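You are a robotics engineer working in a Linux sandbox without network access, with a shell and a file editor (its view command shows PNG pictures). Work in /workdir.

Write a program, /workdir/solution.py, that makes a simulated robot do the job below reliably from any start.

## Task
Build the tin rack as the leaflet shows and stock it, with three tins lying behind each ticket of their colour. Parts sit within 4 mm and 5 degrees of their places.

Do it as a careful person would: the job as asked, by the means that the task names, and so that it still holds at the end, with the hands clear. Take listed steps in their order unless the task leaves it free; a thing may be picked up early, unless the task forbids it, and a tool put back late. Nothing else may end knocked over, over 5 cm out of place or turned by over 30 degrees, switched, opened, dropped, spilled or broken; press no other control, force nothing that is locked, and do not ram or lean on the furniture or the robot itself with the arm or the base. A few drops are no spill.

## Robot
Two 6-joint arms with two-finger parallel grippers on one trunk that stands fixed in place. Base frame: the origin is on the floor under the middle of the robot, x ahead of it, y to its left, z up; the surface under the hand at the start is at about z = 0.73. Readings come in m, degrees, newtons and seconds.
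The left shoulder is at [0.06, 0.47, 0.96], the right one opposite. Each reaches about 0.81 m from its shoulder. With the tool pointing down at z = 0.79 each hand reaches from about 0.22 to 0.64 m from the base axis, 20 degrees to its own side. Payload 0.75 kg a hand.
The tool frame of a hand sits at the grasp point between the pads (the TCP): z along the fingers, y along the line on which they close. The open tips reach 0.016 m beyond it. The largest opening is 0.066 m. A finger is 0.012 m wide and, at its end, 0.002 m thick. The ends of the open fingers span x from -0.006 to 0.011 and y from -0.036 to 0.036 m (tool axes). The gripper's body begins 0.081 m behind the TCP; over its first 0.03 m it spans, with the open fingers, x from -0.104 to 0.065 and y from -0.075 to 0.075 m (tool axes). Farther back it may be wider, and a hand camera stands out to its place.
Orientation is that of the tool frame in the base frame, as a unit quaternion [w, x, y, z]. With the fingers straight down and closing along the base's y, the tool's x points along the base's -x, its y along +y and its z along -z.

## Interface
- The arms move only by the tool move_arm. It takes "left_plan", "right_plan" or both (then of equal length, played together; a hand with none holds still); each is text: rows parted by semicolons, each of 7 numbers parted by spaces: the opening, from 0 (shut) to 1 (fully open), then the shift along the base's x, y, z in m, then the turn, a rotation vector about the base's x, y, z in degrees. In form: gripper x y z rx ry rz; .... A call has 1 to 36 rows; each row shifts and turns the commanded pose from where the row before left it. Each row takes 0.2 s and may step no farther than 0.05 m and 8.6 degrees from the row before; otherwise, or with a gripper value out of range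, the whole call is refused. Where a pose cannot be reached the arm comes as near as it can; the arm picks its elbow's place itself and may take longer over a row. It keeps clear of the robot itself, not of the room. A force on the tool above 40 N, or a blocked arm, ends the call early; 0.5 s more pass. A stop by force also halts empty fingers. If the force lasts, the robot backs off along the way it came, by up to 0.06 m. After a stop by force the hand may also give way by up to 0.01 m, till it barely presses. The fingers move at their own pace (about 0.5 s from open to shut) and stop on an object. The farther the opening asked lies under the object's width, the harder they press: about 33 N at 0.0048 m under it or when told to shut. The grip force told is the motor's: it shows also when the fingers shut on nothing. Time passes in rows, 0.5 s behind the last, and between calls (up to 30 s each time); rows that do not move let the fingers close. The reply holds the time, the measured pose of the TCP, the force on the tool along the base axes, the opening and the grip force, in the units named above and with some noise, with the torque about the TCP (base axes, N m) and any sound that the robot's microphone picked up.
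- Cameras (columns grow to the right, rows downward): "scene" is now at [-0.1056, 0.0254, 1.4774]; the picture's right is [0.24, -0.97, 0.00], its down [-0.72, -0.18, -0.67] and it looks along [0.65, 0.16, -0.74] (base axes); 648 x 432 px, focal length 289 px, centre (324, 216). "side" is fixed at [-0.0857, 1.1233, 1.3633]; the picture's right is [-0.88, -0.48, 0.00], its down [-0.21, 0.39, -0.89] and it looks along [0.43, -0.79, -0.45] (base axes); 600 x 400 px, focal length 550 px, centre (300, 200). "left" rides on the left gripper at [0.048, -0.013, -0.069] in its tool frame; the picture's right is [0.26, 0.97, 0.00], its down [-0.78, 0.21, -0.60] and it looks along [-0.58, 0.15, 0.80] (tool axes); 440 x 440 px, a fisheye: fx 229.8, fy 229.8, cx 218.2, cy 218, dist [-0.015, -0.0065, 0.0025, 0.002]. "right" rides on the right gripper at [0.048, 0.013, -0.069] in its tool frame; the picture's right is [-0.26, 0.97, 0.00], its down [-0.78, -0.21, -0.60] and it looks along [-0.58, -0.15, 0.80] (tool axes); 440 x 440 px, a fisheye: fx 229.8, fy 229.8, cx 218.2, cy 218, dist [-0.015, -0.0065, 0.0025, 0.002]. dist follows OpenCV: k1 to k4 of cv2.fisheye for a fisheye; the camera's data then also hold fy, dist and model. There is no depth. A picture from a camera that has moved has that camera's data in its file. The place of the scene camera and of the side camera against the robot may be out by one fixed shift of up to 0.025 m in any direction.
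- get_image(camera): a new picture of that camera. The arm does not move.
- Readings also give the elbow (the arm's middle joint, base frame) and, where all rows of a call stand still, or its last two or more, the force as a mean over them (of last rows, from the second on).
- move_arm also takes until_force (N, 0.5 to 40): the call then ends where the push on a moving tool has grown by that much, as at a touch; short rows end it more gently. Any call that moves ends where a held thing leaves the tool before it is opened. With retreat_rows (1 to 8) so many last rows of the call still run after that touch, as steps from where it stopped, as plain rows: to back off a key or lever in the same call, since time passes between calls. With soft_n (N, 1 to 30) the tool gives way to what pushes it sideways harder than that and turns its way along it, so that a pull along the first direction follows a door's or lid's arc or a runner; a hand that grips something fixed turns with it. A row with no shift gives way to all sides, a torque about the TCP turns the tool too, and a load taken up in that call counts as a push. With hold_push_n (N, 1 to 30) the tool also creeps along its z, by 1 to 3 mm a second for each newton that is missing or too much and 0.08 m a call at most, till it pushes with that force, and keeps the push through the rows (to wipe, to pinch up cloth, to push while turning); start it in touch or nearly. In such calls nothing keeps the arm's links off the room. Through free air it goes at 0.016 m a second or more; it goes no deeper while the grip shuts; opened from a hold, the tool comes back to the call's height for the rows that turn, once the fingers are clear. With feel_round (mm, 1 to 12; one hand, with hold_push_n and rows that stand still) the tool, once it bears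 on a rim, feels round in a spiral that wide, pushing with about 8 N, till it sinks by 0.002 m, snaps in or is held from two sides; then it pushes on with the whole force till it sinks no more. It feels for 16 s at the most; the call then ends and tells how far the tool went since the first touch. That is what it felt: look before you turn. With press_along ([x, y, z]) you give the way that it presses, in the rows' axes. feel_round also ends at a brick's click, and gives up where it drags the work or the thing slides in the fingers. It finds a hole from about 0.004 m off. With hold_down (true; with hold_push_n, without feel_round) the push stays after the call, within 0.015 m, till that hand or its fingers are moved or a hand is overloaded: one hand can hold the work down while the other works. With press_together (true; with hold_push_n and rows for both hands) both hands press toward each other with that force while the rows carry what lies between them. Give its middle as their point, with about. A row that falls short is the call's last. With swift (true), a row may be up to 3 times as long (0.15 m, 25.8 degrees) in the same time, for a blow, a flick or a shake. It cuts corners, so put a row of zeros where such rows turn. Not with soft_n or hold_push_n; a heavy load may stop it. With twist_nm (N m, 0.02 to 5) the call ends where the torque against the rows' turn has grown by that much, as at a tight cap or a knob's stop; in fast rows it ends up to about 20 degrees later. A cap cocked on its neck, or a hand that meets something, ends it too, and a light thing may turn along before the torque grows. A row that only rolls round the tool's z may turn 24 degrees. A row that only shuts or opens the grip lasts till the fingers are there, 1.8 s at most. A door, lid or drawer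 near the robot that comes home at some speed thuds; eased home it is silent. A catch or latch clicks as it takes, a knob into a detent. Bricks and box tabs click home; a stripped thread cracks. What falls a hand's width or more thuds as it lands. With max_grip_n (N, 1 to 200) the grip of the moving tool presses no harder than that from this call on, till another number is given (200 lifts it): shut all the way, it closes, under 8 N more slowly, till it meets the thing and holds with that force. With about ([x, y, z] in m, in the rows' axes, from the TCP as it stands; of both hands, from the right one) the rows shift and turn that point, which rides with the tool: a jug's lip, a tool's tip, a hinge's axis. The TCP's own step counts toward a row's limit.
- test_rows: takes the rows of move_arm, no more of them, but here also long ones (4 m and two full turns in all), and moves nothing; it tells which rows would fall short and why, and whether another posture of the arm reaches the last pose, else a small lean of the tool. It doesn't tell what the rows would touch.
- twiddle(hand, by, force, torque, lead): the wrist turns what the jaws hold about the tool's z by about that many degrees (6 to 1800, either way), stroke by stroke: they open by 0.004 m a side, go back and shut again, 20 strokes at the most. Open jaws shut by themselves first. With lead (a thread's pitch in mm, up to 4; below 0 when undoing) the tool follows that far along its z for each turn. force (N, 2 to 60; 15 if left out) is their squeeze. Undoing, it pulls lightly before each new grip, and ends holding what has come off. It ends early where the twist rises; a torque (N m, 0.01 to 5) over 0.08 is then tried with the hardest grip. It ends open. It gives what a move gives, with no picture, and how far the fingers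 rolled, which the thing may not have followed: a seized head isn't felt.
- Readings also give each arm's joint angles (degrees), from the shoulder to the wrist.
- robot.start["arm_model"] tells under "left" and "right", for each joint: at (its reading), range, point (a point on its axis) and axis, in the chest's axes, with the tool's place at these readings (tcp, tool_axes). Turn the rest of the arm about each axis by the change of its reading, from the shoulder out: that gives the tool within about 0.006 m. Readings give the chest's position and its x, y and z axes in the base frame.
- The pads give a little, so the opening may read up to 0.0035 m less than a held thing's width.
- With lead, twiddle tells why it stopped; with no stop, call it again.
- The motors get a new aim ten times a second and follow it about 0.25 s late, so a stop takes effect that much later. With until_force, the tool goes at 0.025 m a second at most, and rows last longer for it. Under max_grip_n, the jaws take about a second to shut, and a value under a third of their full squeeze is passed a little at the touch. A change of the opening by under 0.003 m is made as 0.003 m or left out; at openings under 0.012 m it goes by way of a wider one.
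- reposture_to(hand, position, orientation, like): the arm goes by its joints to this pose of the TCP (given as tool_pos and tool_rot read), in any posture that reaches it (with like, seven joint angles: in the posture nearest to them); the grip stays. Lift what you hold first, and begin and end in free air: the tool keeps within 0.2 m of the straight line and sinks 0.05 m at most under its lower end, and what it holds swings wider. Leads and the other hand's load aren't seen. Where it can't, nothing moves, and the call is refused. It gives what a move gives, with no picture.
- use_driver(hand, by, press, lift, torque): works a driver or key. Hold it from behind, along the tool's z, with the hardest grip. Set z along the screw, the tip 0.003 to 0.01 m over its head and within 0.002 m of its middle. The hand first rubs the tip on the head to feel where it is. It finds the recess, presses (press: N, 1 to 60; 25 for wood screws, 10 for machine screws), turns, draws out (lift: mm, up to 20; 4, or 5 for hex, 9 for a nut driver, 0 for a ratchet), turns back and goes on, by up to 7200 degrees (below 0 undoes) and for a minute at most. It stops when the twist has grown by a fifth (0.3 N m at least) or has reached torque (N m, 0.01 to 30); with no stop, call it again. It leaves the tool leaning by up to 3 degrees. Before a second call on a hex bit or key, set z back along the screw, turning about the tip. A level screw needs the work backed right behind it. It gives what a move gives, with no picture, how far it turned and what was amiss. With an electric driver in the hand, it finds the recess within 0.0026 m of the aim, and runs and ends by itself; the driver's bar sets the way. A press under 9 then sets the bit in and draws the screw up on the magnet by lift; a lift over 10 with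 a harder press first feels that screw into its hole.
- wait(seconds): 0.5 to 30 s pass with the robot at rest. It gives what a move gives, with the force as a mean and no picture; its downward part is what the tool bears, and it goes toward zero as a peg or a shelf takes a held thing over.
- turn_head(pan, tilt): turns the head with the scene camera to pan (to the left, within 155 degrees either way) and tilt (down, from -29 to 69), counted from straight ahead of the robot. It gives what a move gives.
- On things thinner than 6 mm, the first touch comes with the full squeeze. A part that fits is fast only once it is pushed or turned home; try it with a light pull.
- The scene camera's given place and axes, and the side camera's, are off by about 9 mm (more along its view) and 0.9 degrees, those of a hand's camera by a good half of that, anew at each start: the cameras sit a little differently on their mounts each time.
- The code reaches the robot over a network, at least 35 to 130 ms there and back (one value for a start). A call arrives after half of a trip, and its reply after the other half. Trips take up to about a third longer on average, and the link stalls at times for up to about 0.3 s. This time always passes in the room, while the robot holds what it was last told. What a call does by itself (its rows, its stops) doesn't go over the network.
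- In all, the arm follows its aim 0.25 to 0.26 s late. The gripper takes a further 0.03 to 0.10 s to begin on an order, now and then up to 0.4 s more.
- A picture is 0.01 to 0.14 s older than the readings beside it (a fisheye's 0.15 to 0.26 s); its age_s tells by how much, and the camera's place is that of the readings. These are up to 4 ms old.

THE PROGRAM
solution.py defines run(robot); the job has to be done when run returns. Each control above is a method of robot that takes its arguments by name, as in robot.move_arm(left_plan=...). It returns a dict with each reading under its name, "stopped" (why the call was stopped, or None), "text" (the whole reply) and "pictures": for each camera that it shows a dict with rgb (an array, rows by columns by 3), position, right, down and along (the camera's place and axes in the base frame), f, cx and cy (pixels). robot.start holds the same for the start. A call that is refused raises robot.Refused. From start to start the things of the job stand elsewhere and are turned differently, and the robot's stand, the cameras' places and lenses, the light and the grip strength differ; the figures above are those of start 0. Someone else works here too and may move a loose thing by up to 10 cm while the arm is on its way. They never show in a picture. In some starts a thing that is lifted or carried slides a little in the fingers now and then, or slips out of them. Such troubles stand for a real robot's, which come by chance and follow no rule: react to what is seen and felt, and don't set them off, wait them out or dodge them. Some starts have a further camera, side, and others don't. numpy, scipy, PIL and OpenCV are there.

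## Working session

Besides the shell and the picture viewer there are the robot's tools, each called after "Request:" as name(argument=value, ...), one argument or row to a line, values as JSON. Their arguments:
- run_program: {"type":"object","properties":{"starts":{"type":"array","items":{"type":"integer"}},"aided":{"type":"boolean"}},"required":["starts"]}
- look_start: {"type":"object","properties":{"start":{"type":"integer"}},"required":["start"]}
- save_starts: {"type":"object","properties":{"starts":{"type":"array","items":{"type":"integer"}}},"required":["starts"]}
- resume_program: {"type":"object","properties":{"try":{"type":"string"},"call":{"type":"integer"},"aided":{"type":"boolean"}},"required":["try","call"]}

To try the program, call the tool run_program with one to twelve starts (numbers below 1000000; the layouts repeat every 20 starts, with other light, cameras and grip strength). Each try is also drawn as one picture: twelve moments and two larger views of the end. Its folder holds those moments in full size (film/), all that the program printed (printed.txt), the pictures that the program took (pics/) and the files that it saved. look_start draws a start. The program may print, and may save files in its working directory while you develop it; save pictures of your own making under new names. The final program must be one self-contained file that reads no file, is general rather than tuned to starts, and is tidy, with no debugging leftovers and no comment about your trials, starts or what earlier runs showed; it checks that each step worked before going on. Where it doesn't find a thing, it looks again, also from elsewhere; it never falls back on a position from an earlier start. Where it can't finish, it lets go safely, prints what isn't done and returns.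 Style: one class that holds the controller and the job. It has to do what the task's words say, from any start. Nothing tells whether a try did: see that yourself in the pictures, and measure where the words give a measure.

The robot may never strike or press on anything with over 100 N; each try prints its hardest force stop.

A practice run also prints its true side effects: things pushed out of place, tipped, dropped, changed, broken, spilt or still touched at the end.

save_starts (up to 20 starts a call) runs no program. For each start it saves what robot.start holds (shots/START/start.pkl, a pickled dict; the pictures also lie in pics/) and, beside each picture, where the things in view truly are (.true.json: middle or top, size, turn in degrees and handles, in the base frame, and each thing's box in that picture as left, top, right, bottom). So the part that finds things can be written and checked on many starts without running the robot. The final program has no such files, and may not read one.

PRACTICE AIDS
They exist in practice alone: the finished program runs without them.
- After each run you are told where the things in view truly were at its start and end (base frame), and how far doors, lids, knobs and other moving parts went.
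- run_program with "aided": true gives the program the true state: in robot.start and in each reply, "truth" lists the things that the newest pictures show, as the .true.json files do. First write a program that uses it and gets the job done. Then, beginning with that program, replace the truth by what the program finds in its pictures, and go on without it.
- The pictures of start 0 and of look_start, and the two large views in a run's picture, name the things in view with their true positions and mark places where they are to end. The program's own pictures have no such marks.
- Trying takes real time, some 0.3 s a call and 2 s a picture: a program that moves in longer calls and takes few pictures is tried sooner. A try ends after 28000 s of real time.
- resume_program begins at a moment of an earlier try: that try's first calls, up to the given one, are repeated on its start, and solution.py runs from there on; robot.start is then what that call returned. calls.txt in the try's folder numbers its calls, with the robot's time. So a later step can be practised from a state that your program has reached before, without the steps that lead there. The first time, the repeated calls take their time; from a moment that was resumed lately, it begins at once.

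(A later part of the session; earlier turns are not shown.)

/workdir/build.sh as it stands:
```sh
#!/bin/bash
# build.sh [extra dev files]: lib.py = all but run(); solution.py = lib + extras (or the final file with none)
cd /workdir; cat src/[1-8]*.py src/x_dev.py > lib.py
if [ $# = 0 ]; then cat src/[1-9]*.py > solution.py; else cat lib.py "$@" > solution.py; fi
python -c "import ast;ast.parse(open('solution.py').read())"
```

```bash
cd /workdir; cat src/50_look.py
```

```text
    # ------------------------------------------------------------ looking

    def take_picture(self, camera):
        picture = self.robot.get_image(camera=camera)["pictures"][camera]
        if camera in HANDS:
            self.refine_angles(camera, camera_pose(picture) @ inv(self.arms[camera].mount), spread(0.1, 0.02))
        else:
            self.head = camera_pose(picture)
        return make_view(picture, camera + " camera")

    def screens(self, camera):
        """All that can hide something from a camera."""
        own_lens = camera.replace("camera", "lens")
        pieces = self.thing_pieces() + self.arm_pieces("left") + self.arm_pieces("right")
        screens = solids([piece for piece in pieces if piece[0] != own_lens])
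        robot = 8 * MM if camera == "scene camera" else 1.5 * MM
        growth = {"finger": robot, "base": -0.4 * MM, "leaflet": 5 * MM}
        screens.growth = np.array([growth.get(name, 0.6 * MM if name in self.things else 3 * robot)
                                   for name in screens.names])
        return screens

    def in_sight(self, eye, name, points, screens):
        """Which points of a thing, given in the base frame, nothing hides from the eye."""
        if not len(points):
            return np.zeros(0, bool)
        low, high = np.minimum(points.min(0), eye), np.maximum(points.max(0), eye)
        near = ((screens.low + NEAR / 2 < high) & (screens.high - NEAR / 2 > low)).all(1) | (screens.names == name)
        growth = np.where(screens.names == name, -0.4 * MM, screens.growth)
        return ~hidden(eye, points, screens.planes[near], growth[near])

    def sample(self, view, names, step):
        """The things' visible edge points, and how their pixels move with the filter's states."""
        camera, screens = self.pose(view.camera), self.screens(view.camera)
        to_camera, camera_moves = inv(camera), self.sensitivity(view.camera)
        rows = []
        for number, name in enumerate(names):
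            T = self.pose(name)
            points, normals, polarity, groups = edge_samples(view, self.things[name].shape, to_camera @ T, step)
            keep = self.in_sight(camera[:3, 3], name, apply(T, points), screens)
            points = apply(T, points[keep])
            local = apply(to_camera, points)
            pixels = project(view, local)
            slope = np.stack([(project(view, local + 1e-5 * axis) - pixels) / 1e-5 for axis in camera[:3, :3]], -1)
            motion = np.concatenate([slope, np.cross(points[:, None], slope)], -1)
            rows.append((pixels, normals[keep], polarity[keep], groups[keep] + 1000 * number,
                         np.linalg.norm(local, axis=1), motion @ (self.sensitivity(name) - camera_moves)))
        fields = ("pixels", "normals", "polarity", "groups", "distance", "motion")
        return SimpleNamespace(**{field: np.concatenate(column) for field, column in zip(fields, zip(*rows))})

    def fit_roughly(self, view, names, memory):
        """Searches the likely changes of the estimate for the one that lays most edges on the picture's."""
        change = np.zeros(len(self.covariance))
        found = self.sample(view, names, 9)
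        if len(found.pixels) < 6:
            return change
        values, vectors = np.linalg.eigh(self.covariance)
        root = vectors * np.sqrt(np.maximum(values, 0))
        moves = (found.motion @ root).reshape(-1, len(change)) / np.sqrt(len(found.pixels))
        power, modes = np.linalg.eigh(moves.T @ moves)
        blur = min(np.sqrt(power.sum()) / 2.2, 9)
        if blur < 0.6:
            return change
        count = min(10, np.sum(power > 0.1))
        basis, best, scatter = root @ modes[:, -count:], np.zeros(count), np.eye(count) * 1.2
        for level in [b for b in (8, 5, 3, 2) if b < 1.3 * blur] + [1.2]:
            pick = self.random.permutation(len(found.pixels))[:300]
            maps, directions = edge_maps(view, level), direction_index(found.normals[pick])
            slope, origin = (found.motion[pick] @ basis).reshape(-1, count), best
            for _ in range(3 if level == 1.2 else 2):
                tries = best + self.random.standard_normal((1200, count)) @ scatter.T
                pixels = found.pixels[pick] + ((tries - origin) @ slope.T).reshape(len(tries), -1, 2)
                scores = maps[(directions, *pixel_index(view, pixels))].mean(1) - 0.004 * (tries ** 2).sum(1)
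                elite = tries[np.argsort(-scores)[:40]]
                best = elite.mean(0)
                scatter = np.linalg.cholesky(1.5 * np.atleast_2d(np.cov(elite.T)) + 1e-3 * np.eye(count))
            change = basis @ best
            self.correct(memory, change)
            if level > 2:
                found = self.sample(view, names, 9)
                if len(found.pixels) < 6:
                    break
        return change

    def fit_finely(self, view, names, memory, change):
        """An iterated Kalman update by the edges found near the expected ones."""
        size = len(change)
        for reaches in (((4, 1.8), (3, 1.3)), ((2, 1.0), (2, 0.8), (2, 0.8))):
            found, origin = self.sample(view, names, 5), change
            if not len(found.pixels):
                return change, self.covariance, {name: (0, 0.0) for name in names}
            slope = np.einsum("ni,nij->nj", found.normals, found.motion)
            groups, member = np.unique(found.groups, return_inverse=True)
            members = np.equal.outer(np.arange(len(groups)), member).astype(float)
            shared = members @ (0.25 ** 2 + (0.3 * MM * view.focal / found.distance) ** 2) / members.sum(1)
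            for reach, width in reaches:
                pixels = found.pixels + found.motion @ (change - origin)
                offsets, clear = find_edges(view, pixels, found.normals, found.polarity, reach, width)
                weights = 3 * clear / (1 + (offsets / (0.7 * width)) ** 2) ** 2
                rows = np.c_[slope, offsets + slope @ change]
                sums = members @ (rows * weights[:, None])
                normal = (rows.T * weights) @ rows - (sums.T / (members @ weights + 1 / shared)) @ sums
                covariance = np.linalg.solve(np.eye(size) + self.covariance @ normal[:-1, :-1], self.covariance)
                change = covariance @ normal[:-1, -1]
            self.correct(memory, change)
        hits, owner = (clear > 0) & (abs(offsets) < 0.9), found.groups // 1000
        matches = {name: (int(np.sum(owner == k)), hits[owner == k].sum() / max(np.sum(owner == k), 1))
                   for k, name in enumerate(names)}
        return change, (covariance + covariance.T) / 2, matches

    def fit(self, view, names):
        """Corrects the estimate by those things that match the picture; tells each one's match."""
        memory = self.remember()
        change = self.fit_roughly(view, names, memory)
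        change, covariance, matches = self.fit_finely(view, names, memory, change)
        good = [name for name in names if matches[name][0] >= 6 and matches[name][1] >= GOOD_MATCH]
        if good and any(matches[name][0] >= 12 for name in names if name not in good):
            change, covariance, _ = self.fit_finely(view, good, memory, change)
        if sum(matches[name][0] for name in good) >= 12:
            self.covariance = covariance
        else:
            self.correct(memory, 0 * change)
        return matches

    def read_colours(self, view, name):
        """The share of a tin's or ticket's visible label that has each colour."""
        camera = self.pose(view.camera)
        points = apply(self.pose(name), self.things[name].shape.spots)
        index = pixel_index(view, project(view, apply(inv(camera), points)))
        keep = view.usable[index] & self.in_sight(camera[:3, 3], name, points, self.screens(view.camera))
        if keep.sum() < 3:
            return dict.fromkeys(LANES, 0.0)
        maps = colour_maps(view.image[index][None, keep], np.array([160.0, 123, 76]))
        return {colour: float(maps[colour].mean()) for colour in LANES}

    def look(self, camera, *single):
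        """Takes a picture and corrects the estimate by it; the named things are fitted one by one."""
        view = self.take_picture(camera)
        self.study(view, single)
        return view

    def study(self, view, single=()):
        """Fits the base and each tray with what stands on it, the plainest to see first."""
        to_camera = inv(self.pose(view.camera))
        held = [arm.held for arm in self.arms.values()]
        families, sizes = {}, {}
        for name, thing in self.things.items():
            if name in (*single, *held, "leaflet") or thing.doubtful:
                continue
            T = to_camera @ self.pose(name)
            if view.dist is None or np.linalg.norm(T[:3, 3]) < 0.48:
                root = self.frames[name].parent or name
                size = len(edge_samples(view, thing.shape, T, 9)[0])
                if size:
                    families.setdefault(root, []).append(name)
                    sizes[root] = sizes.get(root, 0) + size * (3 if name == "base" else 1)
        view.matches = {}
        for root in sorted(families, key=sizes.get, reverse=True):
            view.matches.update(self.fit(view, families[root]))
        for name in single:
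            view.matches.update(self.fit(view, [name]))
        for name, (count, share) in view.matches.items():
            thing = self.things[name]
            if thing.kind in ("tin", "ticket") and count >= 6 and share >= GOOD_MATCH:
                for colour, amount in self.read_colours(view, name).items():
                    thing.votes[colour] += amount

    def search_table(self, view, members, xs, ys, yaws):
        """The place on the table where a group of (shape, pose) shows its colours best, and how well."""
        camera = self.pose(view.camera)
        ground = np.array(cuboid(np.linspace(0.3, 0.7, 20), np.linspace(-0.4, 0.4, 30), [TABLE]))
        red, green, blue = view.image[pixel_index(view, project(view, apply(inv(camera), ground)))].T
        wooden = (red > 1.05 * green) & (green > 1.1 * blue) & (green > 0.68 * red)
        if wooden.sum() < 30:
            return None, 0.0
        maps = colour_maps(view.image, np.median(np.c_[red, green, blue][wooden], 0))
        screens = solids([("", shape, T) for shape, T in members])
        eye = camera[:3, 3] - (np.mean(xs), np.mean(ys), TABLE)
        patches = {}
        for shape, T in members:
            points = apply(T, shape.spots)
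            covered = hidden(eye, points, screens.planes, np.full(len(screens.planes), -0.4 * MM))
            for point, colour in zip(points[~covered], np.array(shape.colours)[~covered]):
                patches.setdefault((id(shape), colour), []).append(point)
        places = np.array(cuboid(xs, ys, [TABLE]))
        best = (None, 0.0)
        for yaw in yaws:
            scores = []
            for (_, colour), points in patches.items():
                turned = apply(turn(2, yaw * DEG), points[::len(points) // 48 + 1])
                index = pixel_index(view, project(view, apply(inv(camera), places[:, None] + turned)))
                scores.append((maps[colour] * view.usable)[index].mean(1) + 0.1)
            scores = np.exp(np.average(np.log(scores), 0, [min(len(p), 48) for p in patches.values()])) - 0.1
            if scores.max() > best[1]:
                best = (shift(*places[scores.argmax()]) @ turn(2, yaw * DEG), scores.max())
        return best

    def find_on_table(self, view, name):
        """Searches the table for the base, a tray with what it holds, or the leaflet behind the base."""
        members = [(SHAPES[name], np.eye(4))] + [(SHAPES[kind], T) for kind, T in KIT.get(name, ())]
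        xs = np.arange(0.33, 0.72, 0.015)
        if name == "leaflet":
            xs = self.pose("base")[0, 3] + np.arange(0.13, 0.4, 0.015)
        close = np.arange(-0.018, 0.019, 0.004)
        best = (None, 0.0)
        for ys in np.split(np.arange(-40, 40) * 0.015, 4):
            T, score = self.search_table(view, members, xs, ys, range(-24, 25, 8))
            if score > 0.2:
                yaws = np.arctan2(T[1, 0], T[0, 0]) / DEG + np.arange(-8, 9, 2)
                best = max(best, self.search_table(view, members, T[0, 3] + close, T[1, 3] + close, yaws),
                           key=lambda found: found[1])
        return best

    def tie_to_scene_camera(self, name):
        """Gives a thing found in the scene picture that camera's error, along its line of sight."""
        T, eye = self.pose(name), self.pose("scene camera")[:3, 3]
        ray = T[:3, 3] - eye
        onto_table = np.eye(3) - np.outer(ray / ray[2], (0, 0, 1))
        moves = (adjoint(shift(*-T[:3, 3])) @ self.sensitivity("scene camera"))[:3]
        F, start = np.eye(len(self.covariance)), self.frames[name].index.start
        F[start:start + 3] += T[:3, :3].T @ onto_table @ moves
        self.covariance = F @ self.covariance @ F.T

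    def find_kit(self):
        """Finds the base, the trays and the leaflet with the scene camera, turning the head if need be."""
        for head in (None, (0, 50), (20, 45), (-20, 45)):
            if head:
                self.take_reply(self.robot.turn_head(pan=head[0], tilt=head[1]))
            view = self.take_picture("scene")
            for name in ("base", *KIT, "leaflet"):
                if name in self.things or (name != "base" and "base" not in self.things):
                    continue
                T, score = self.find_on_table(view, name)
                if score > 0.4:
                    self.add_thing(name, name, None, T, spread((5, 5, 0.2), (0.03, 0.03, 1.5)))
                    self.tie_to_scene_camera(name)
                    for kind, local in KIT.get(name, ()):
                        self.add_thing(f"{kind} {len(self.things)}", kind, name, local,
                                       spread((1.0, 0.6, 0.3), (0.3, 0.2, 0.5)))
            if all(name in self.things for name in ("base", *KIT, "leaflet")):
                self.study(view)
                return
        if not all(name in self.things for name in ("base", *KIT)):
            raise RuntimeError("the base or a tray is not to be seen")
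```

```bash
cd /workdir; cat src/60_motion.py src/x_dev.py src/x_survey.py src/x_show.py dev.py fake.py
```

```text
    # ------------------------------------------------------------ moving

    def solve(self, hand, tool):
        """The true joint angles that put the tool at a pose."""
        return inverse(self.arms[hand].shoulder, tool @ inv(self.frames[hand].local))[0]

    def strain(self, hand, joints):
        """A cost for coming near the joints' limits; infinite beyond them."""
        angles = joints - self.arms[hand].error
        room = np.minimum(angles - JOINT_LOW, JOINT_HIGH - angles) / DEG
        room[..., 2] = np.minimum(room[..., 2], joints[..., 2] / DEG - 20)
        cost = (np.maximum(1 - room / (10, 5, 20, 30, 20, 25), 0) ** 2).sum(-1)
        return np.where(room.min(-1) > 0, cost, np.inf)

    def send(self, hand, commands, **options):
        """Sends joint commands as rows of tool steps; tells whether all of them ran."""
        arm = self.arms[hand]
        rows, before = [], forward(arm.shoulder, arm.command)
        for after in forward(arm.shoulder, np.array(commands)):
            step = difference(before, after) / spread(1000, 1)
            count = int(max(np.linalg.norm(step[:3]) / 0.049, np.linalg.norm(step[3:]) / 8.5)) + 1
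            rows += [" ".join(f"{v:.7f}" for v in (arm.opening / FULL_GAP, *step / count))] * count
            before = after
        arm.command = commands[-1]
        for first in range(0, len(rows), 36):
            self.take_reply(self.robot.move_arm(**{hand + "_plan": ";".join(rows[first:first + 36])}, **options))
            if self.reply["stopped"]:
                arm.command = arm.angles + sag(arm.shoulder, arm.angles) + arm.trim
                return False
        return True

    def drive(self, hand, path, pace=1.0, touching=False):
        """Follows a path of true joint angles, leading each joint by its sag and its friction."""
        arm = self.arms[hand]
        path = np.vstack([self.joints(hand), *path]) - arm.error
        tools = forward(arm.shoulder, path)
        steps = np.array([difference(a, b) for a, b in zip(tools, tools[1:])])
        effort = np.max([np.linalg.norm(steps[:, :3], axis=1) / 0.036, np.linalg.norm(steps[:, 3:], axis=1) / (7 * DEG),
                         abs(np.diff(path, axis=0)).max(1) / (7 * DEG)], axis=0) / pace
        effort = np.r_[0, np.cumsum(effort + 1e-6)]
        speeds = np.ones(int(effort[-1] + 2))
        speeds[[0, -1]] = 0.5
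        marks = np.cumsum(speeds) / speeds.sum() * effort[-1]
        goals = np.stack([np.interp(marks, effort, path[:, j]) for j in range(6)], 1)
        commands, reached, run = [], path[0], np.zeros(6)
        for goal in goals:
            moving = abs(goal - reached) > 0.06 * DEG
            run = np.where(moving, goal - reached + run * (run * (goal - reached) > 0), run)
            reached = np.where(moving, goal, reached)
            play = SHORT_PLAY + (LONG_PLAY - SHORT_PLAY) * np.minimum(abs(run) / (3 * DEG), 1)
            commands.append(goal + sag(arm.shoulder, goal) + arm.trim + np.sign(run) * play)
        done = self.send(hand, commands + commands[-1:])
        miss = goals[-1] - arm.angles
        if done and not touching:
            arm.trim = arm.trim + np.where(abs(run) > 0.3 * DEG, 0.5, 0.2) * np.clip(miss, -2 * DEG, 2 * DEG)
        return done and abs(miss).max() < 3 * DEG

    def glide(self, hand, *poses, pace=0.6, touching=False):
        """Moves the tool along straight lines through the poses."""
        path, before = [], self.pose(hand)
        for after in poses:
            count = int(np.linalg.norm(difference(before, after) / spread(6, 3))) + 1
            path += [self.solve(hand, blend(before, after, k / count)) for k in range(1, count + 1)]
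            before = after
        return self.drive(hand, path, pace, touching)

    def grip(self, hand, gap, **options):
        self.arms[hand].opening = min(gap, FULL_GAP)
        self.send(hand, [self.arms[hand].command], **options)

    def obstacles(self, hand, without=(), other_arm=True):
        pieces = self.thing_pieces((self.arms[hand].held, *without)) + [("room", ROOM, np.eye(4))]
        return solids(pieces + (self.arm_pieces(OTHER[hand]) if other_arm else []))

    def moving_skin(self, hand, gap):
        """The points of a hand and of what it holds, in the tool's frame."""
        pieces, held = self.hand_pieces(hand, np.eye(4), gap), self.arms[hand].held
        if held:
            pieces.append((held, self.things[held].shape, self.frames[held].local))
        return skin(pieces)

    def room_at(self, hand, joints, points, obstacles):
        frames = links(self.arms[hand].shoulder, joints)
        return min(clearance(apply(frames[5], points), obstacles),
                   clearance(apply(frames[2], FOREARM_LINK.skin), obstacles))

    def find_path(self, hand, goal):
        """Joint angles from here to the goal that keep clear of everything, or None."""
        arm, start = self.arms[hand], self.joints(hand)
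        points, obstacles = self.moving_skin(hand, max(arm.gap, arm.opening)), self.obstacles(hand)
        ends = [(q, self.room_at(hand, q, points, obstacles) - 1.5 * MM) for q in (start, goal)]
        known = {}

        def between(a, b):
            count = int(abs((b - a) * (2, 2, 1.5, 1, 1, 1)).max() / (5 * DEG)) + 1
            return [a + (b - a) * k / count for k in range(1, count + 1)]

        def free(a, b):
            key = (a.tobytes(), b.tobytes())
            if key not in known:
                known[key] = all(
                    self.room_at(hand, q, points, obstacles)
                    > min(22 * MM, *(room + 0.06 * np.linalg.norm(q - end) for end, room in ends))
                    for q in self.random.permutation(between(a, b)))
            return known[key]

        def aside(q):
            tool = forward(arm.shoulder, q)
            poses = [shift(z=up) @ tool @ shift(z=-back)
                     for up, back in ((0.04, 0), (0.09, 0), (0, 0.05), (0.05, 0.08))]
            return ([q] + [inverse(arm.shoulder, T)[0] for T in poses]
                    + [q + np.array([0, -a, b, 0, a - b, 0]) * DEG for a, b in ((8, 0), (16, 4), (28, 14), (45, 35))])

        routes = [(start, a, b, goal) for a in aside(start) for b in aside(goal)]
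        for _ in range(150):
            middle = (start + goal) / 2 + ((0, -15, 5, 0, 0, 0) + self.random.standard_normal(6) * 18) * DEG
            a, b = routes[self.random.integers(81)][1:3]
            routes.append((start, a, middle, b, goal))
        routes.sort(key=lambda route: np.linalg.norm(np.diff(route, axis=0) * (2, 2, 2, 1, 1, 0.6), axis=1).sum())
        for route in routes:
            vias = [q for q in route[1:-1] if q is not start and q is not goal]
            legs = list(zip(route, route[1:]))
            if all(np.isfinite(self.strain(hand, q)) for q in vias) and all(free(a, b) for a, b in legs):
                return [q for a, b in legs for q in between(a, b)]
        return None

    def travel(self, hand, tool, opening=None, make_way=True):
        """Goes to a pose round all obstacles; the other hand makes way if it is free to."""
        arm, other = self.arms[hand], OTHER[hand]
        if opening is not None:
            arm.opening = opening
        goal = self.solve(hand, tool)
        may_park = make_way and not self.arms[other].held
        if may_park and self.room_at(hand, goal, self.moving_skin(hand, arm.opening),
                                     solids(self.arm_pieces(other))) < NEAR:
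            self.park(other)
        path = self.find_path(hand, goal)
        if path is None and may_park and self.park(other):
            path = self.find_path(hand, goal)
        return path is not None and self.drive(hand, path, 0.85 if arm.held else 1.0)

    def rest_pose(self, hand):
        side = np.sign(self.arms[hand].shoulder[1])
        return hand_pose((0.36, 0.52 * side, 1.02), 10 * side)

    def park(self, hand):
        tool = self.rest_pose(hand)
        there = np.linalg.norm(difference(tool, self.pose(hand)) / spread(30, 10)) < 1
        return there or self.travel(hand, tool, make_way=False)

    def reset_command(self, hand):
        """Goes to the rest pose by the robot's own means, after which the command is known exactly."""
        arm, tool = self.arms[hand], self.rest_pose(hand)
        quaternion = np.roll(Rotation.from_matrix(tool[:3, :3]).as_quat(), 1)
        self.take_reply(self.robot.reposture_to(hand=hand, position=tool[:3, 3].tolist(),
                                                orientation=quaternion.tolist()))
        arm.command, arm.trim = inverse(arm.shoulder, tool)[0], np.zeros(6)

    def viewpoint(self, hand, target, azimuth, elevation, distance, aim):
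        """The tool pose whose camera sees a point from that way, `aim` degrees off the fingers' line."""
        R = hand_pose((0, 0, 0), azimuth, 90 - elevation - aim)
        sight = R[:3, :3] @ (-np.sin(aim * DEG), 0, np.cos(aim * DEG))
        return shift(*(target - distance * sight - R[:3, :3] @ self.arms[hand].mount[:3, 3])) @ R

    def visit(self, hand, target, wishes, make_way=True):
        """Takes the camera to the first of the wished (azimuth, elevation, distance, aim) that it can reach."""
        points, obstacles = self.moving_skin(hand, FULL_GAP), self.obstacles(hand, other_arm=not make_way)
        for wish in wishes:
            tool = self.viewpoint(hand, target, *wish)
            joints = self.solve(hand, tool)
            if (self.strain(hand, joints) < 0.6 and self.room_at(hand, joints, points, obstacles) >= NEAR
                    and self.travel(hand, tool, FULL_GAP, make_way)):
                return True
        return False

    def survey(self):
        """Finds everything, then lets each hand look at the base and its tray from several sides."""
        for hand in HANDS:
            self.reset_command(hand)
        self.find_kit()
        for hand in HANDS:
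            side = np.sign(self.arms[hand].shoulder[1])
            tray = max(KIT, key=lambda name: side * self.pose(name)[1, 3])
            for name, azimuth, elevation, distance in (("base", -45, 55, 0.3), ("base", -100, 45, 0.24),
                                                       ("base", 0, 45, 0.24), (tray, -5, 50, 0.27),
                                                       (tray, 70, 65, 0.27)):
                wishes = [(side * (azimuth + turn_by), elevation + tilt, distance + back, 22)
                          for back in (0, 0.04, 0.08) for tilt in (0, -10, 10) for turn_by in (0, -15, 15, -30, 30)]
                if self.visit(hand, self.pose(name)[:3, 3], wishes):
                    self.look(hand)


# ---- development only
import pickle, time, copy, os
np.set_printoptions(linewidth=200, suppress=True, precision=1)
STATE = ('covariance', 'frames', 'arms', 'things', 'seated', 'head', 'random')


class Counted:
    def __init__(s, robot, n=0):
        s.r = robot; s.start = robot.start; s.Refused = robot.Refused; s.n = n
    def __getattr__(s, k):
        f = getattr(s.r, k)
        def g(**kw):
            s.n += 1
            return f(**kw)
        return g


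class Dev(RackBuilder):
    def __init__(s, robot):
        super().__init__(Counted(robot)); s.moves = []; s.pics = 0; s.t0 = time.process_time(); s.out = open('dev.txt', 'w', buffering=1)
    def say(s, *a):
        print('[%d %.0f]' % (s.robot.n, s.reply['t']), *a, file=s.out)
    def state(s):
        d = {k: getattr(s, k) for k in STATE}
        d['things'] = {n: SimpleNamespace(**{**vars(t), 'shape': None}) for n, t in s.things.items()}
        d['reply'] = {k: v for k, v in s.reply.items() if k != 'pictures'}
        return d
    def restore(s, d):
        for k, v in copy.deepcopy(d).items(): setattr(s, k, v)
        for t in s.things.values(): t.shape = SHAPES[t.kind]
    def mark(s, tag):
        pickle.dump(s.state(), open('state_%d.pkl' % s.robot.n, 'wb')); s.say('MARK', tag)
    def take_picture(s, camera):
        r = s.robot.get_image(camera=camera); s.picture = r['pictures'][camera]; s.truth = r.get('truth')
        real = s.robot; s.robot = SimpleNamespace(get_image=lambda camera: r)
        v = super().take_picture(camera); s.robot = real
        return v
    def study(s, view, single=()):
        s.pics += 1; before = copy.deepcopy(s.state()); C = s.pose(view.camera); t = time.process_time()
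        old = {n: s.frames[n].local for n in (*single, 'base')}
        super().study(view, single)
        pickle.dump(dict(before=before, after=s.state(), picture=s.picture, camera=view.camera, single=single, matches=view.matches, call=s.robot.n, truth=s.truth), open('look_%d.pkl' % s.robot.n, 'wb'))
        f = lambda d: '%s%s' % (d[:3] * 1e3, d[3:] / DEG)
        s.say('look', view.camera.split()[0], '%.1fs' % (time.process_time() - t), 'cam', f(difference(C, s.pose(view.camera))),
              ' '.join('%s:%d/%.2f' % (n.replace(' ', ''), c, m) for n, (c, m) in view.matches.items() if c >= 25 and (m < 0.5 or n == 'base') or n in single),
              *[n + f(to_step(inv(old[n]) @ s.frames[n].local)) for n in old if abs(to_step(inv(old[n]) @ s.frames[n].local)).max() > 6e-4])
    def send(s, hand, commands, **o):
        ok = super().send(hand, commands, **o)
        extra = [l for l in s.reply['text'].split('\n') if l.split(':')[0] not in s.reply and l.strip()]
        if not ok or extra: s.say('TEXT', s.reply['stopped'], extra)
        return ok
    def drive(s, hand, path, pace=1.0, touching=False):
        a = s.arms[hand]; q0 = a.angles; trim = a.trim; goal = path[-1] - a.error
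        ok = super().drive(hand, path, pace, touching)
        e = difference(forward(a.shoulder, goal), forward(a.shoulder, a.angles))
        s.moves.append(dict(hand=hand, q0=q0, path=np.array(path) - a.error, cmd=a.command, q=a.angles, trim=trim, touching=touching, held=a.held, pace=pace, force=s.reply[hand + '_contact_force'], call=s.robot.n))
        s.say(hand[0], 'touch' if touching else 'move', (s.pose(hand)[:3, 3] * 1e3).round().astype(int), 'err', e[:3] * 1e3, e[3:] / DEG, 'F', np.array(s.reply[hand + '_contact_force']), 'gap %.1f' % (a.gap * 1e3), '' if ok else 'FAILED')
        return ok
    def finish(s):
        pickle.dump(s.moves, open('moves.pkl', 'wb')); s.mark('end')
        print('cpu %.0f pics %d' % (time.process_time() - s.t0, s.pics))


def run(robot):
    b = Dev(robot)
    try:
        b.survey()
        for h in HANDS: print(h, b.arms[h].error / DEG, to_step(inv(b.arms[h].mount) @ b.frames[h + ' camera'].local) / spread(1, 1))
        print(''.join(b.colour(n)[0] for n in b.things if b.things[n].kind in ('tin', 'ticket')), *[b.pose(n)[:2, 3] * 1e3 for n in ('base', 'ramp 2', 'tin 16', 'leaflet')])
    finally:
        b.finish()

import pickle
class X:
    def __init__(s,robot):
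        s.r=robot;s.last=robot.start;s.log=[];s.arm={}
        chest=np.array(robot.start['chest position']);k=[0,1,3,4,5,6]
        cal={'left':[0.21,-0.37,0.65,0.53,-2.35,-0.42],'right':[-0.66,-1.4,1.08,2.36,-0.83,3.41]}
        for h in HANDS:
            m=robot.start['arm_model'][h];a=SimpleNamespace(shoulder=np.array(m['point'][1])+chest);s.arm[h]=a
            q=inverse(a.shoulder,s.read(h))[0]
            a.sign=np.sign(np.sum(jacobian(a.shoulder,q)[3:].T*np.array(m['axis'])[k],1))
            a.dq=np.array(cal[h])*DEG*a.sign;a.cmd=q.copy();a.bias=JOINT_SAG.copy();a.g=1.;a.side=np.zeros(6)
    def read(s,h):
        q=s.last[h+'_tool_rot'];T=shift(*s.last[h+'_tool_pos']);T[:3,:3]=Rotation.from_quat(np.roll(q,-1)).as_matrix();return T
    def q(s,h):
        a=s.arm[h];q=np.array(s.last[h+'_joint angles'])[[0,1,3,4,5,6]]*DEG*a.sign
        J=jacobian(a.shoulder,q)/np.array([1e-4]*3+[1e-3]*3)[:,None];e=difference(forward(a.shoulder,q),s.read(h))/np.array([1e-4]*3+[1e-3]*3)
        return q+np.linalg.solve(J.T@J+np.eye(6)/(0.05*DEG)**2,J.T@e)
    def tool(s,h): a=s.arm[h];return forward(a.shoulder,s.q(h)+a.dq)
    def go(s,h,T,g=None,line=False,speed=1.,hold=0,tag='',**kw):
        a=s.arm[h];q0=s.q(h);q1,reach=inverse(a.shoulder,T);q1=q1-a.dq
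        if g is not None:a.g=g
        d=q1-q0;side=np.where(abs(d)>0.08*DEG,np.sign(d),0)
        off=a.bias+side*JOINT_PLAY
        T0=s.tool(h);e=difference(T0,T)
        n=int(np.ceil(max(np.linalg.norm(e[:3])/0.03,np.linalg.norm(e[3:])/(6*DEG),abs(d).max()/(6*DEG))/speed))+1
        u=np.arange(1,n+1)/n;u=0.5*u+0.25*(1-np.cos(np.pi*u))
        Q=[(inverse(a.shoulder,blend(T0,T,t))[0]-a.dq if line else q0+d*t)+off for t in u]
        Q+=[Q[-1]]*hold;rows=[];P=forward(a.shoulder,a.cmd)
        for q in Q:
            N=forward(a.shoulder,q);e=difference(P,N);m=int(np.ceil(max(np.linalg.norm(e[:3])/0.049,np.linalg.norm(e[3:])/(8.5*DEG),1e-9)));P=N
            rows+=[[a.g,*(e[:3]/m),*(e[3:]/DEG/m)]]*m
        while rows:
            s.last=s.r.move_arm(**{h+'_plan':';'.join(' '.join('%.7f'%v for v in r) for r in rows[:36])},**kw);rows=rows[36:]
        a.cmd=Q[-1];qn=s.q(h);moved=abs(qn-q0)>0.12*DEG
        s.log.append(dict(tag=tag,h=h,cmd=a.cmd,q0=q0,q=qn,goal=q1,bias=a.bias.copy(),state={k:v for k,v in s.last.items() if k!='pictures'}))
        if not tag.startswith('!'): a.bias=np.where(moved,0.3*a.bias+0.7*(a.cmd-qn-np.sign(qn-q0)*JOINT_PLAY),a.bias)
        e=difference(T,s.tool(h))
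        print(h[0],tag,'%.3f'%reach,(e[:3]*1e3).round(1),(e[3:]/DEG).round(1),s.last[h+'_contact_force'],s.last[h+'_finger_gap'],s.last['stopped'])
    def grip(s,h,g,**kw):
        s.arm[h].g=g;s.last=s.r.move_arm(**{h+'_plan':'%f 0 0 0 0 0 0'%g},**kw);print('grip',s.last[h+'_finger_gap'],s.last[h+'_finger_force'],s.last['t'])
    def snap(s,c,tag):
        s.log.append(dict(tag=tag,cam=c,pic=s.r.get_image(camera=c)['pictures'][c],state={k:v for k,v in s.last.items() if k!='pictures'}))
def run(robot):
    s=X(robot);L,R='left','right';H=hand_pose
    try:
        for h,y in((L,0.25),(R,-0.2)):
            T=H((0.36,y,0.98));q=Rotation.from_matrix(T[:3,:3]).as_quat()
            s.last=robot.reposture_to(hand=h,position=[float(v) for v in T[:3,3]],orientation=[float(v) for v in np.roll(q,1)])
            s.arm[h].cmd=inverse(s.arm[h].shoulder,T)[0];print(s.last['text'][:200],difference(T,s.read(h)).round(4))
        for d in(0.596,0.600,0.603,0.605):
            T=H((0.06+np.sqrt(d*d-0.22**2),0.25,0.7603));e=difference(forward(s.arm[L].shoulder,s.arm[L].cmd),T)
            print(d,robot.test_rows(left_plan='1 %f %f %f 0 0 0'%tuple(e[:3]))['text'][:300])
        def pick(h,T,g,up=0.09):
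            U=shift(z=up)@T;s.go(h,U,g,tag='pre');s.go(h,shift(z=0.04)@T,line=True,tag='pre2');s.go(h,shift(z=0.04)@T,tag='fix');s.snap(h,'pre')
            s.go(h,T,line=True,tag='down');s.go(h,T,tag='fix');s.snap(h,'at');s.grip(h,0);s.snap(h,'shut');s.go(h,shift(z=0.12)@T,line=True,tag='lift');s.snap(h,'held')
        def back(h,T,g):
            s.go(h,shift(z=0.12)@T,tag='back');s.go(h,shift(z=0.03)@T,line=True,tag='b2');s.go(h,shift(z=0.03)@T,tag='fix');s.go(h,shift(z=0.03)@T,tag='fix')
            s.go(h,T,line=True,speed=0.4,tag='!b3');s.grip(h,g);s.go(h,shift(z=0.1)@T,line=True,tag='up');s.snap(h,'left there')
        # ramp
        T=H((0.31,0.367-0.0125,0.734+0.031),-90);pick(L,T,1)
        s.go(L,H((0.40,0.12,0.95)),tag='show');s.snap(L,'held')
        for x,z in((0.32,0.90),(0.47,0.90),(0.40,0.87)):
            s.go(R,H((x,0.03,z),90,65),tag='look');s.snap(R,'ramp')
        s.go(L,H((0.40,0.2,0.95),90),tag='show');s.go(R,H((0.40,0.03,0.90),90,65),tag='look');s.snap(R,'ramp end')
        s.go(R,H((0.38,-0.15,0.97),40,20),tag='away');s.go(L,H((0.36,0.28,0.95),0),tag='via')
        back(L,T,1)
        # divider
        T=H((0.31+0.2173,0.367-0.0167-0.015,0.744+0.062),-90);pick(L,T,0.33)
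        s.go(L,H((0.40,0.10,0.98)),tag='show');s.snap(L,'held')
        for x,z in((0.32,0.90),(0.43,0.90),(0.38,0.87)):
            s.go(R,H((x,0.04,z),90,65),tag='look');s.snap(R,'div')
        s.go(L,H((0.40,0.20,0.98),90),tag='show');s.go(R,H((0.40,0.03,0.89),90,65),tag='look');s.snap(R,'div end')
        s.go(R,H((0.38,-0.15,0.97),40,20),tag='away');s.go(L,H((0.40,0.28,0.98),0),tag='via')
        back(L,T,0.33)
        # ticket
        T=H((0.388,0.227,0.734+0.036+0.004));pick(L,T,0.3)
        s.go(L,H((0.40,0.09,0.95)),tag='show');s.snap(L,'held')
        s.go(R,H((0.40,0.02,0.92),90,65),tag='look');s.snap(R,'ticket')
        s.go(R,H((0.38,-0.15,0.97),40,20),tag='away')
        back(L,T,0.3)
        # is the base loose?
        s.go(L,H((0.40,0.125,0.85),0,20),0,tag='pre');s.snap('scene','before');s.go(L,H((0.40,0.125,0.754),0,20),line=True,tag='in');s.go(L,H((0.40,0.125,0.754),0,20),tag='in')
        for x in(0.35,0.335,0.325,0.315,0.305): s.go(L,H((x,0.12,0.754),0,20),line=True,tag='!drag')
        s.go(L,H((0.35,0.125,0.87),0,20),line=True,tag='out');s.snap('scene','after')
    finally:
        pickle.dump(s.log,open('log.pkl','wb'))
import cv2,numpy as np,pickle
from lib import *
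import lib
np.set_printoptions(linewidth=200,suppress=True,precision=2)
def overlay(b,view,scale=2,names=None,robot=False):
    im=cv2.resize(cv2.cvtColor(np.clip(view.image,0,255).astype(np.uint8),cv2.COLOR_RGB2BGR),None,fx=scale,fy=scale,interpolation=cv2.INTER_CUBIC)
    S=b.sample(view,names or list(b.things),3.5 if view.dist is not None else 2)
    if len(S.pixels):
      off,cl=find_edges(view,S.pixels,S.normals,S.polarity,2,0.8)
      for u,o,c in zip((S.pixels+0.5)*scale-0.5,off,cl):
        x,y=np.round(u).astype(int);im[y:y+1+(scale>1.2),x:x+1+(scale>1.2)]=(255,255,0) if c>0 and abs(o)<0.9 else (255,0,255)
    if robot:
        C=inv(b.pose(view.camera))
        for h in HANDS:
            P=apply(C,skin(b.arm_pieces(h)));P=P[P[:,2]>0.005]
            for u in (project(view,P)+0.5)*scale-0.5:
                if abs(u).max()<3000: cv2.circle(im,tuple(np.round(u).astype(int).tolist()),1,(0,255,0),-1)
    return cv2.rotate(im,cv2.ROTATE_180) if view.dist is not None else im
"""kinematic stand-in for the robot, with perfect sight, to test planning offline"""
from dev import *
from truth import load
import io,sys
class FakeRobot:
    class Refused(Exception): pass
    def __init__(s,i):
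        s.start,s.T=load(i);s.cmd={};s.gap={h:0.066 for h in HANDS};s.t=0;s.b=None
    def reply(s):
        r=dict(t=s.t,stopped=None,text='')
        for h in HANDS:
            a=s.b.arms[h];T=s.cmd.setdefault(h,forward(a.shoulder,a.angles));q,reach=inverse(a.shoulder,T)
            if reach>0.6045: print('REACH',h,reach)
            q=q-sag(a.shoulder,q);T=forward(a.shoulder,q)
            r[h+'_joint angles']=np.insert(q*a.signs/DEG,2,0);r[h+'_tool_pos']=T[:3,3];r[h+'_tool_rot']=np.roll(Rotation.from_matrix(T[:3,:3]).as_quat(),1)
            r[h+'_finger_gap']=s.gap[h];r[h+'_contact_force']=[0,0,0];r[h+'_finger_force']=0
        return r
    def reposture_to(s,hand,position,orientation):
        T=shift(*position);T[:3,:3]=Rotation.from_quat(np.roll(orientation,-1)).as_matrix();s.cmd[hand]=T;return s.reply()
    def move_arm(s,**kw):
        for h in HANDS:
            for row in kw.get(h+'_plan','').split(';'):
                if not row: continue
                v=np.array(row.split(),float);T=s.cmd[h];N=to_pose(np.r_[0,0,0,v[4:]*DEG])@T;N[:3,3]=T[:3,3]+v[1:4];s.cmd[h]=N;s.t+=0.2
                assert np.linalg.norm(v[1:4])<=0.05 and np.linalg.norm(v[4:])<=8.6 and 0<=v[0]<=1
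                w=s.b.width_between(h);s.gap[h]=max(v[0]*0.066,w)
        s.t+=0.6;return s.reply()
class Fake(Dev):
    def __init__(s,i,quiet=True):
        lib.SHORT_PLAY[:]=0;lib.LONG_PLAY[:]=0
        r=FakeRobot(i);super().__init__(r);r.b=s;s.T=r.T;s.out=io.StringIO() if quiet else sys.stdout;s.nlook=0
    def mark(s,tag): s.say('MARK',tag)
    def width_between(s,h):
        p=apply(s.pose(h),PAD)
        for n,t in s.things.items():
            if hasattr(t.shape,'width') and clearance(p[None],solids([(n,t.shape,s.pose(n))]))<0.001: return (t.shape.width-1)*MM
        return 0
    def find_kit(s):
        T=s.T;B=[t for t in T if 'base' in t['name']][0];r=min([t for t in T if t['name']=='ramp'],key=lambda t:t['centre'][0]);n=[t for t in T if t['name'].endswith(' tin')];c=np.mean([t['centre'] for t in n],0)
        P={'base':shift(*B['centre'][:2],TABLE)@at(1.8,0,0,B['yaw']+90),'parts tray':shift(r['centre'][0]+.138,r['centre'][1]-.0225,TABLE),'tins tray':shift(c[0],c[1],TABLE)@turn(2,(n[0]['yaw']+90)*DEG)@at(46,0,0),'leaflet':shift(B['centre'][0]+.17,B['centre'][1]-0.03,TABLE)}
        for name,X in P.items():
            s.add_thing(name,name,None,X,spread(.1,.1))
            for kind,local in KIT.get(name,()): s.add_thing(f"{kind} {len(s.things)}",kind,name,local,spread(.1,.1))
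        for n,c in zip([n for n in s.things if s.things[n].kind in('tin','ticket')],'brgrbggrbgbr'): s.things[n].votes[{'r':'red','g':'green','b':'blue'}[c]]=5
    def look(s,camera,*single):
        s.nlook+=1;return SimpleNamespace(camera=camera+' camera',matches={n:(100,0.9) for n in s.things})
```

```bash
cd /workdir; ./build.sh src/x_survey.py; echo built
```

```text
built
```

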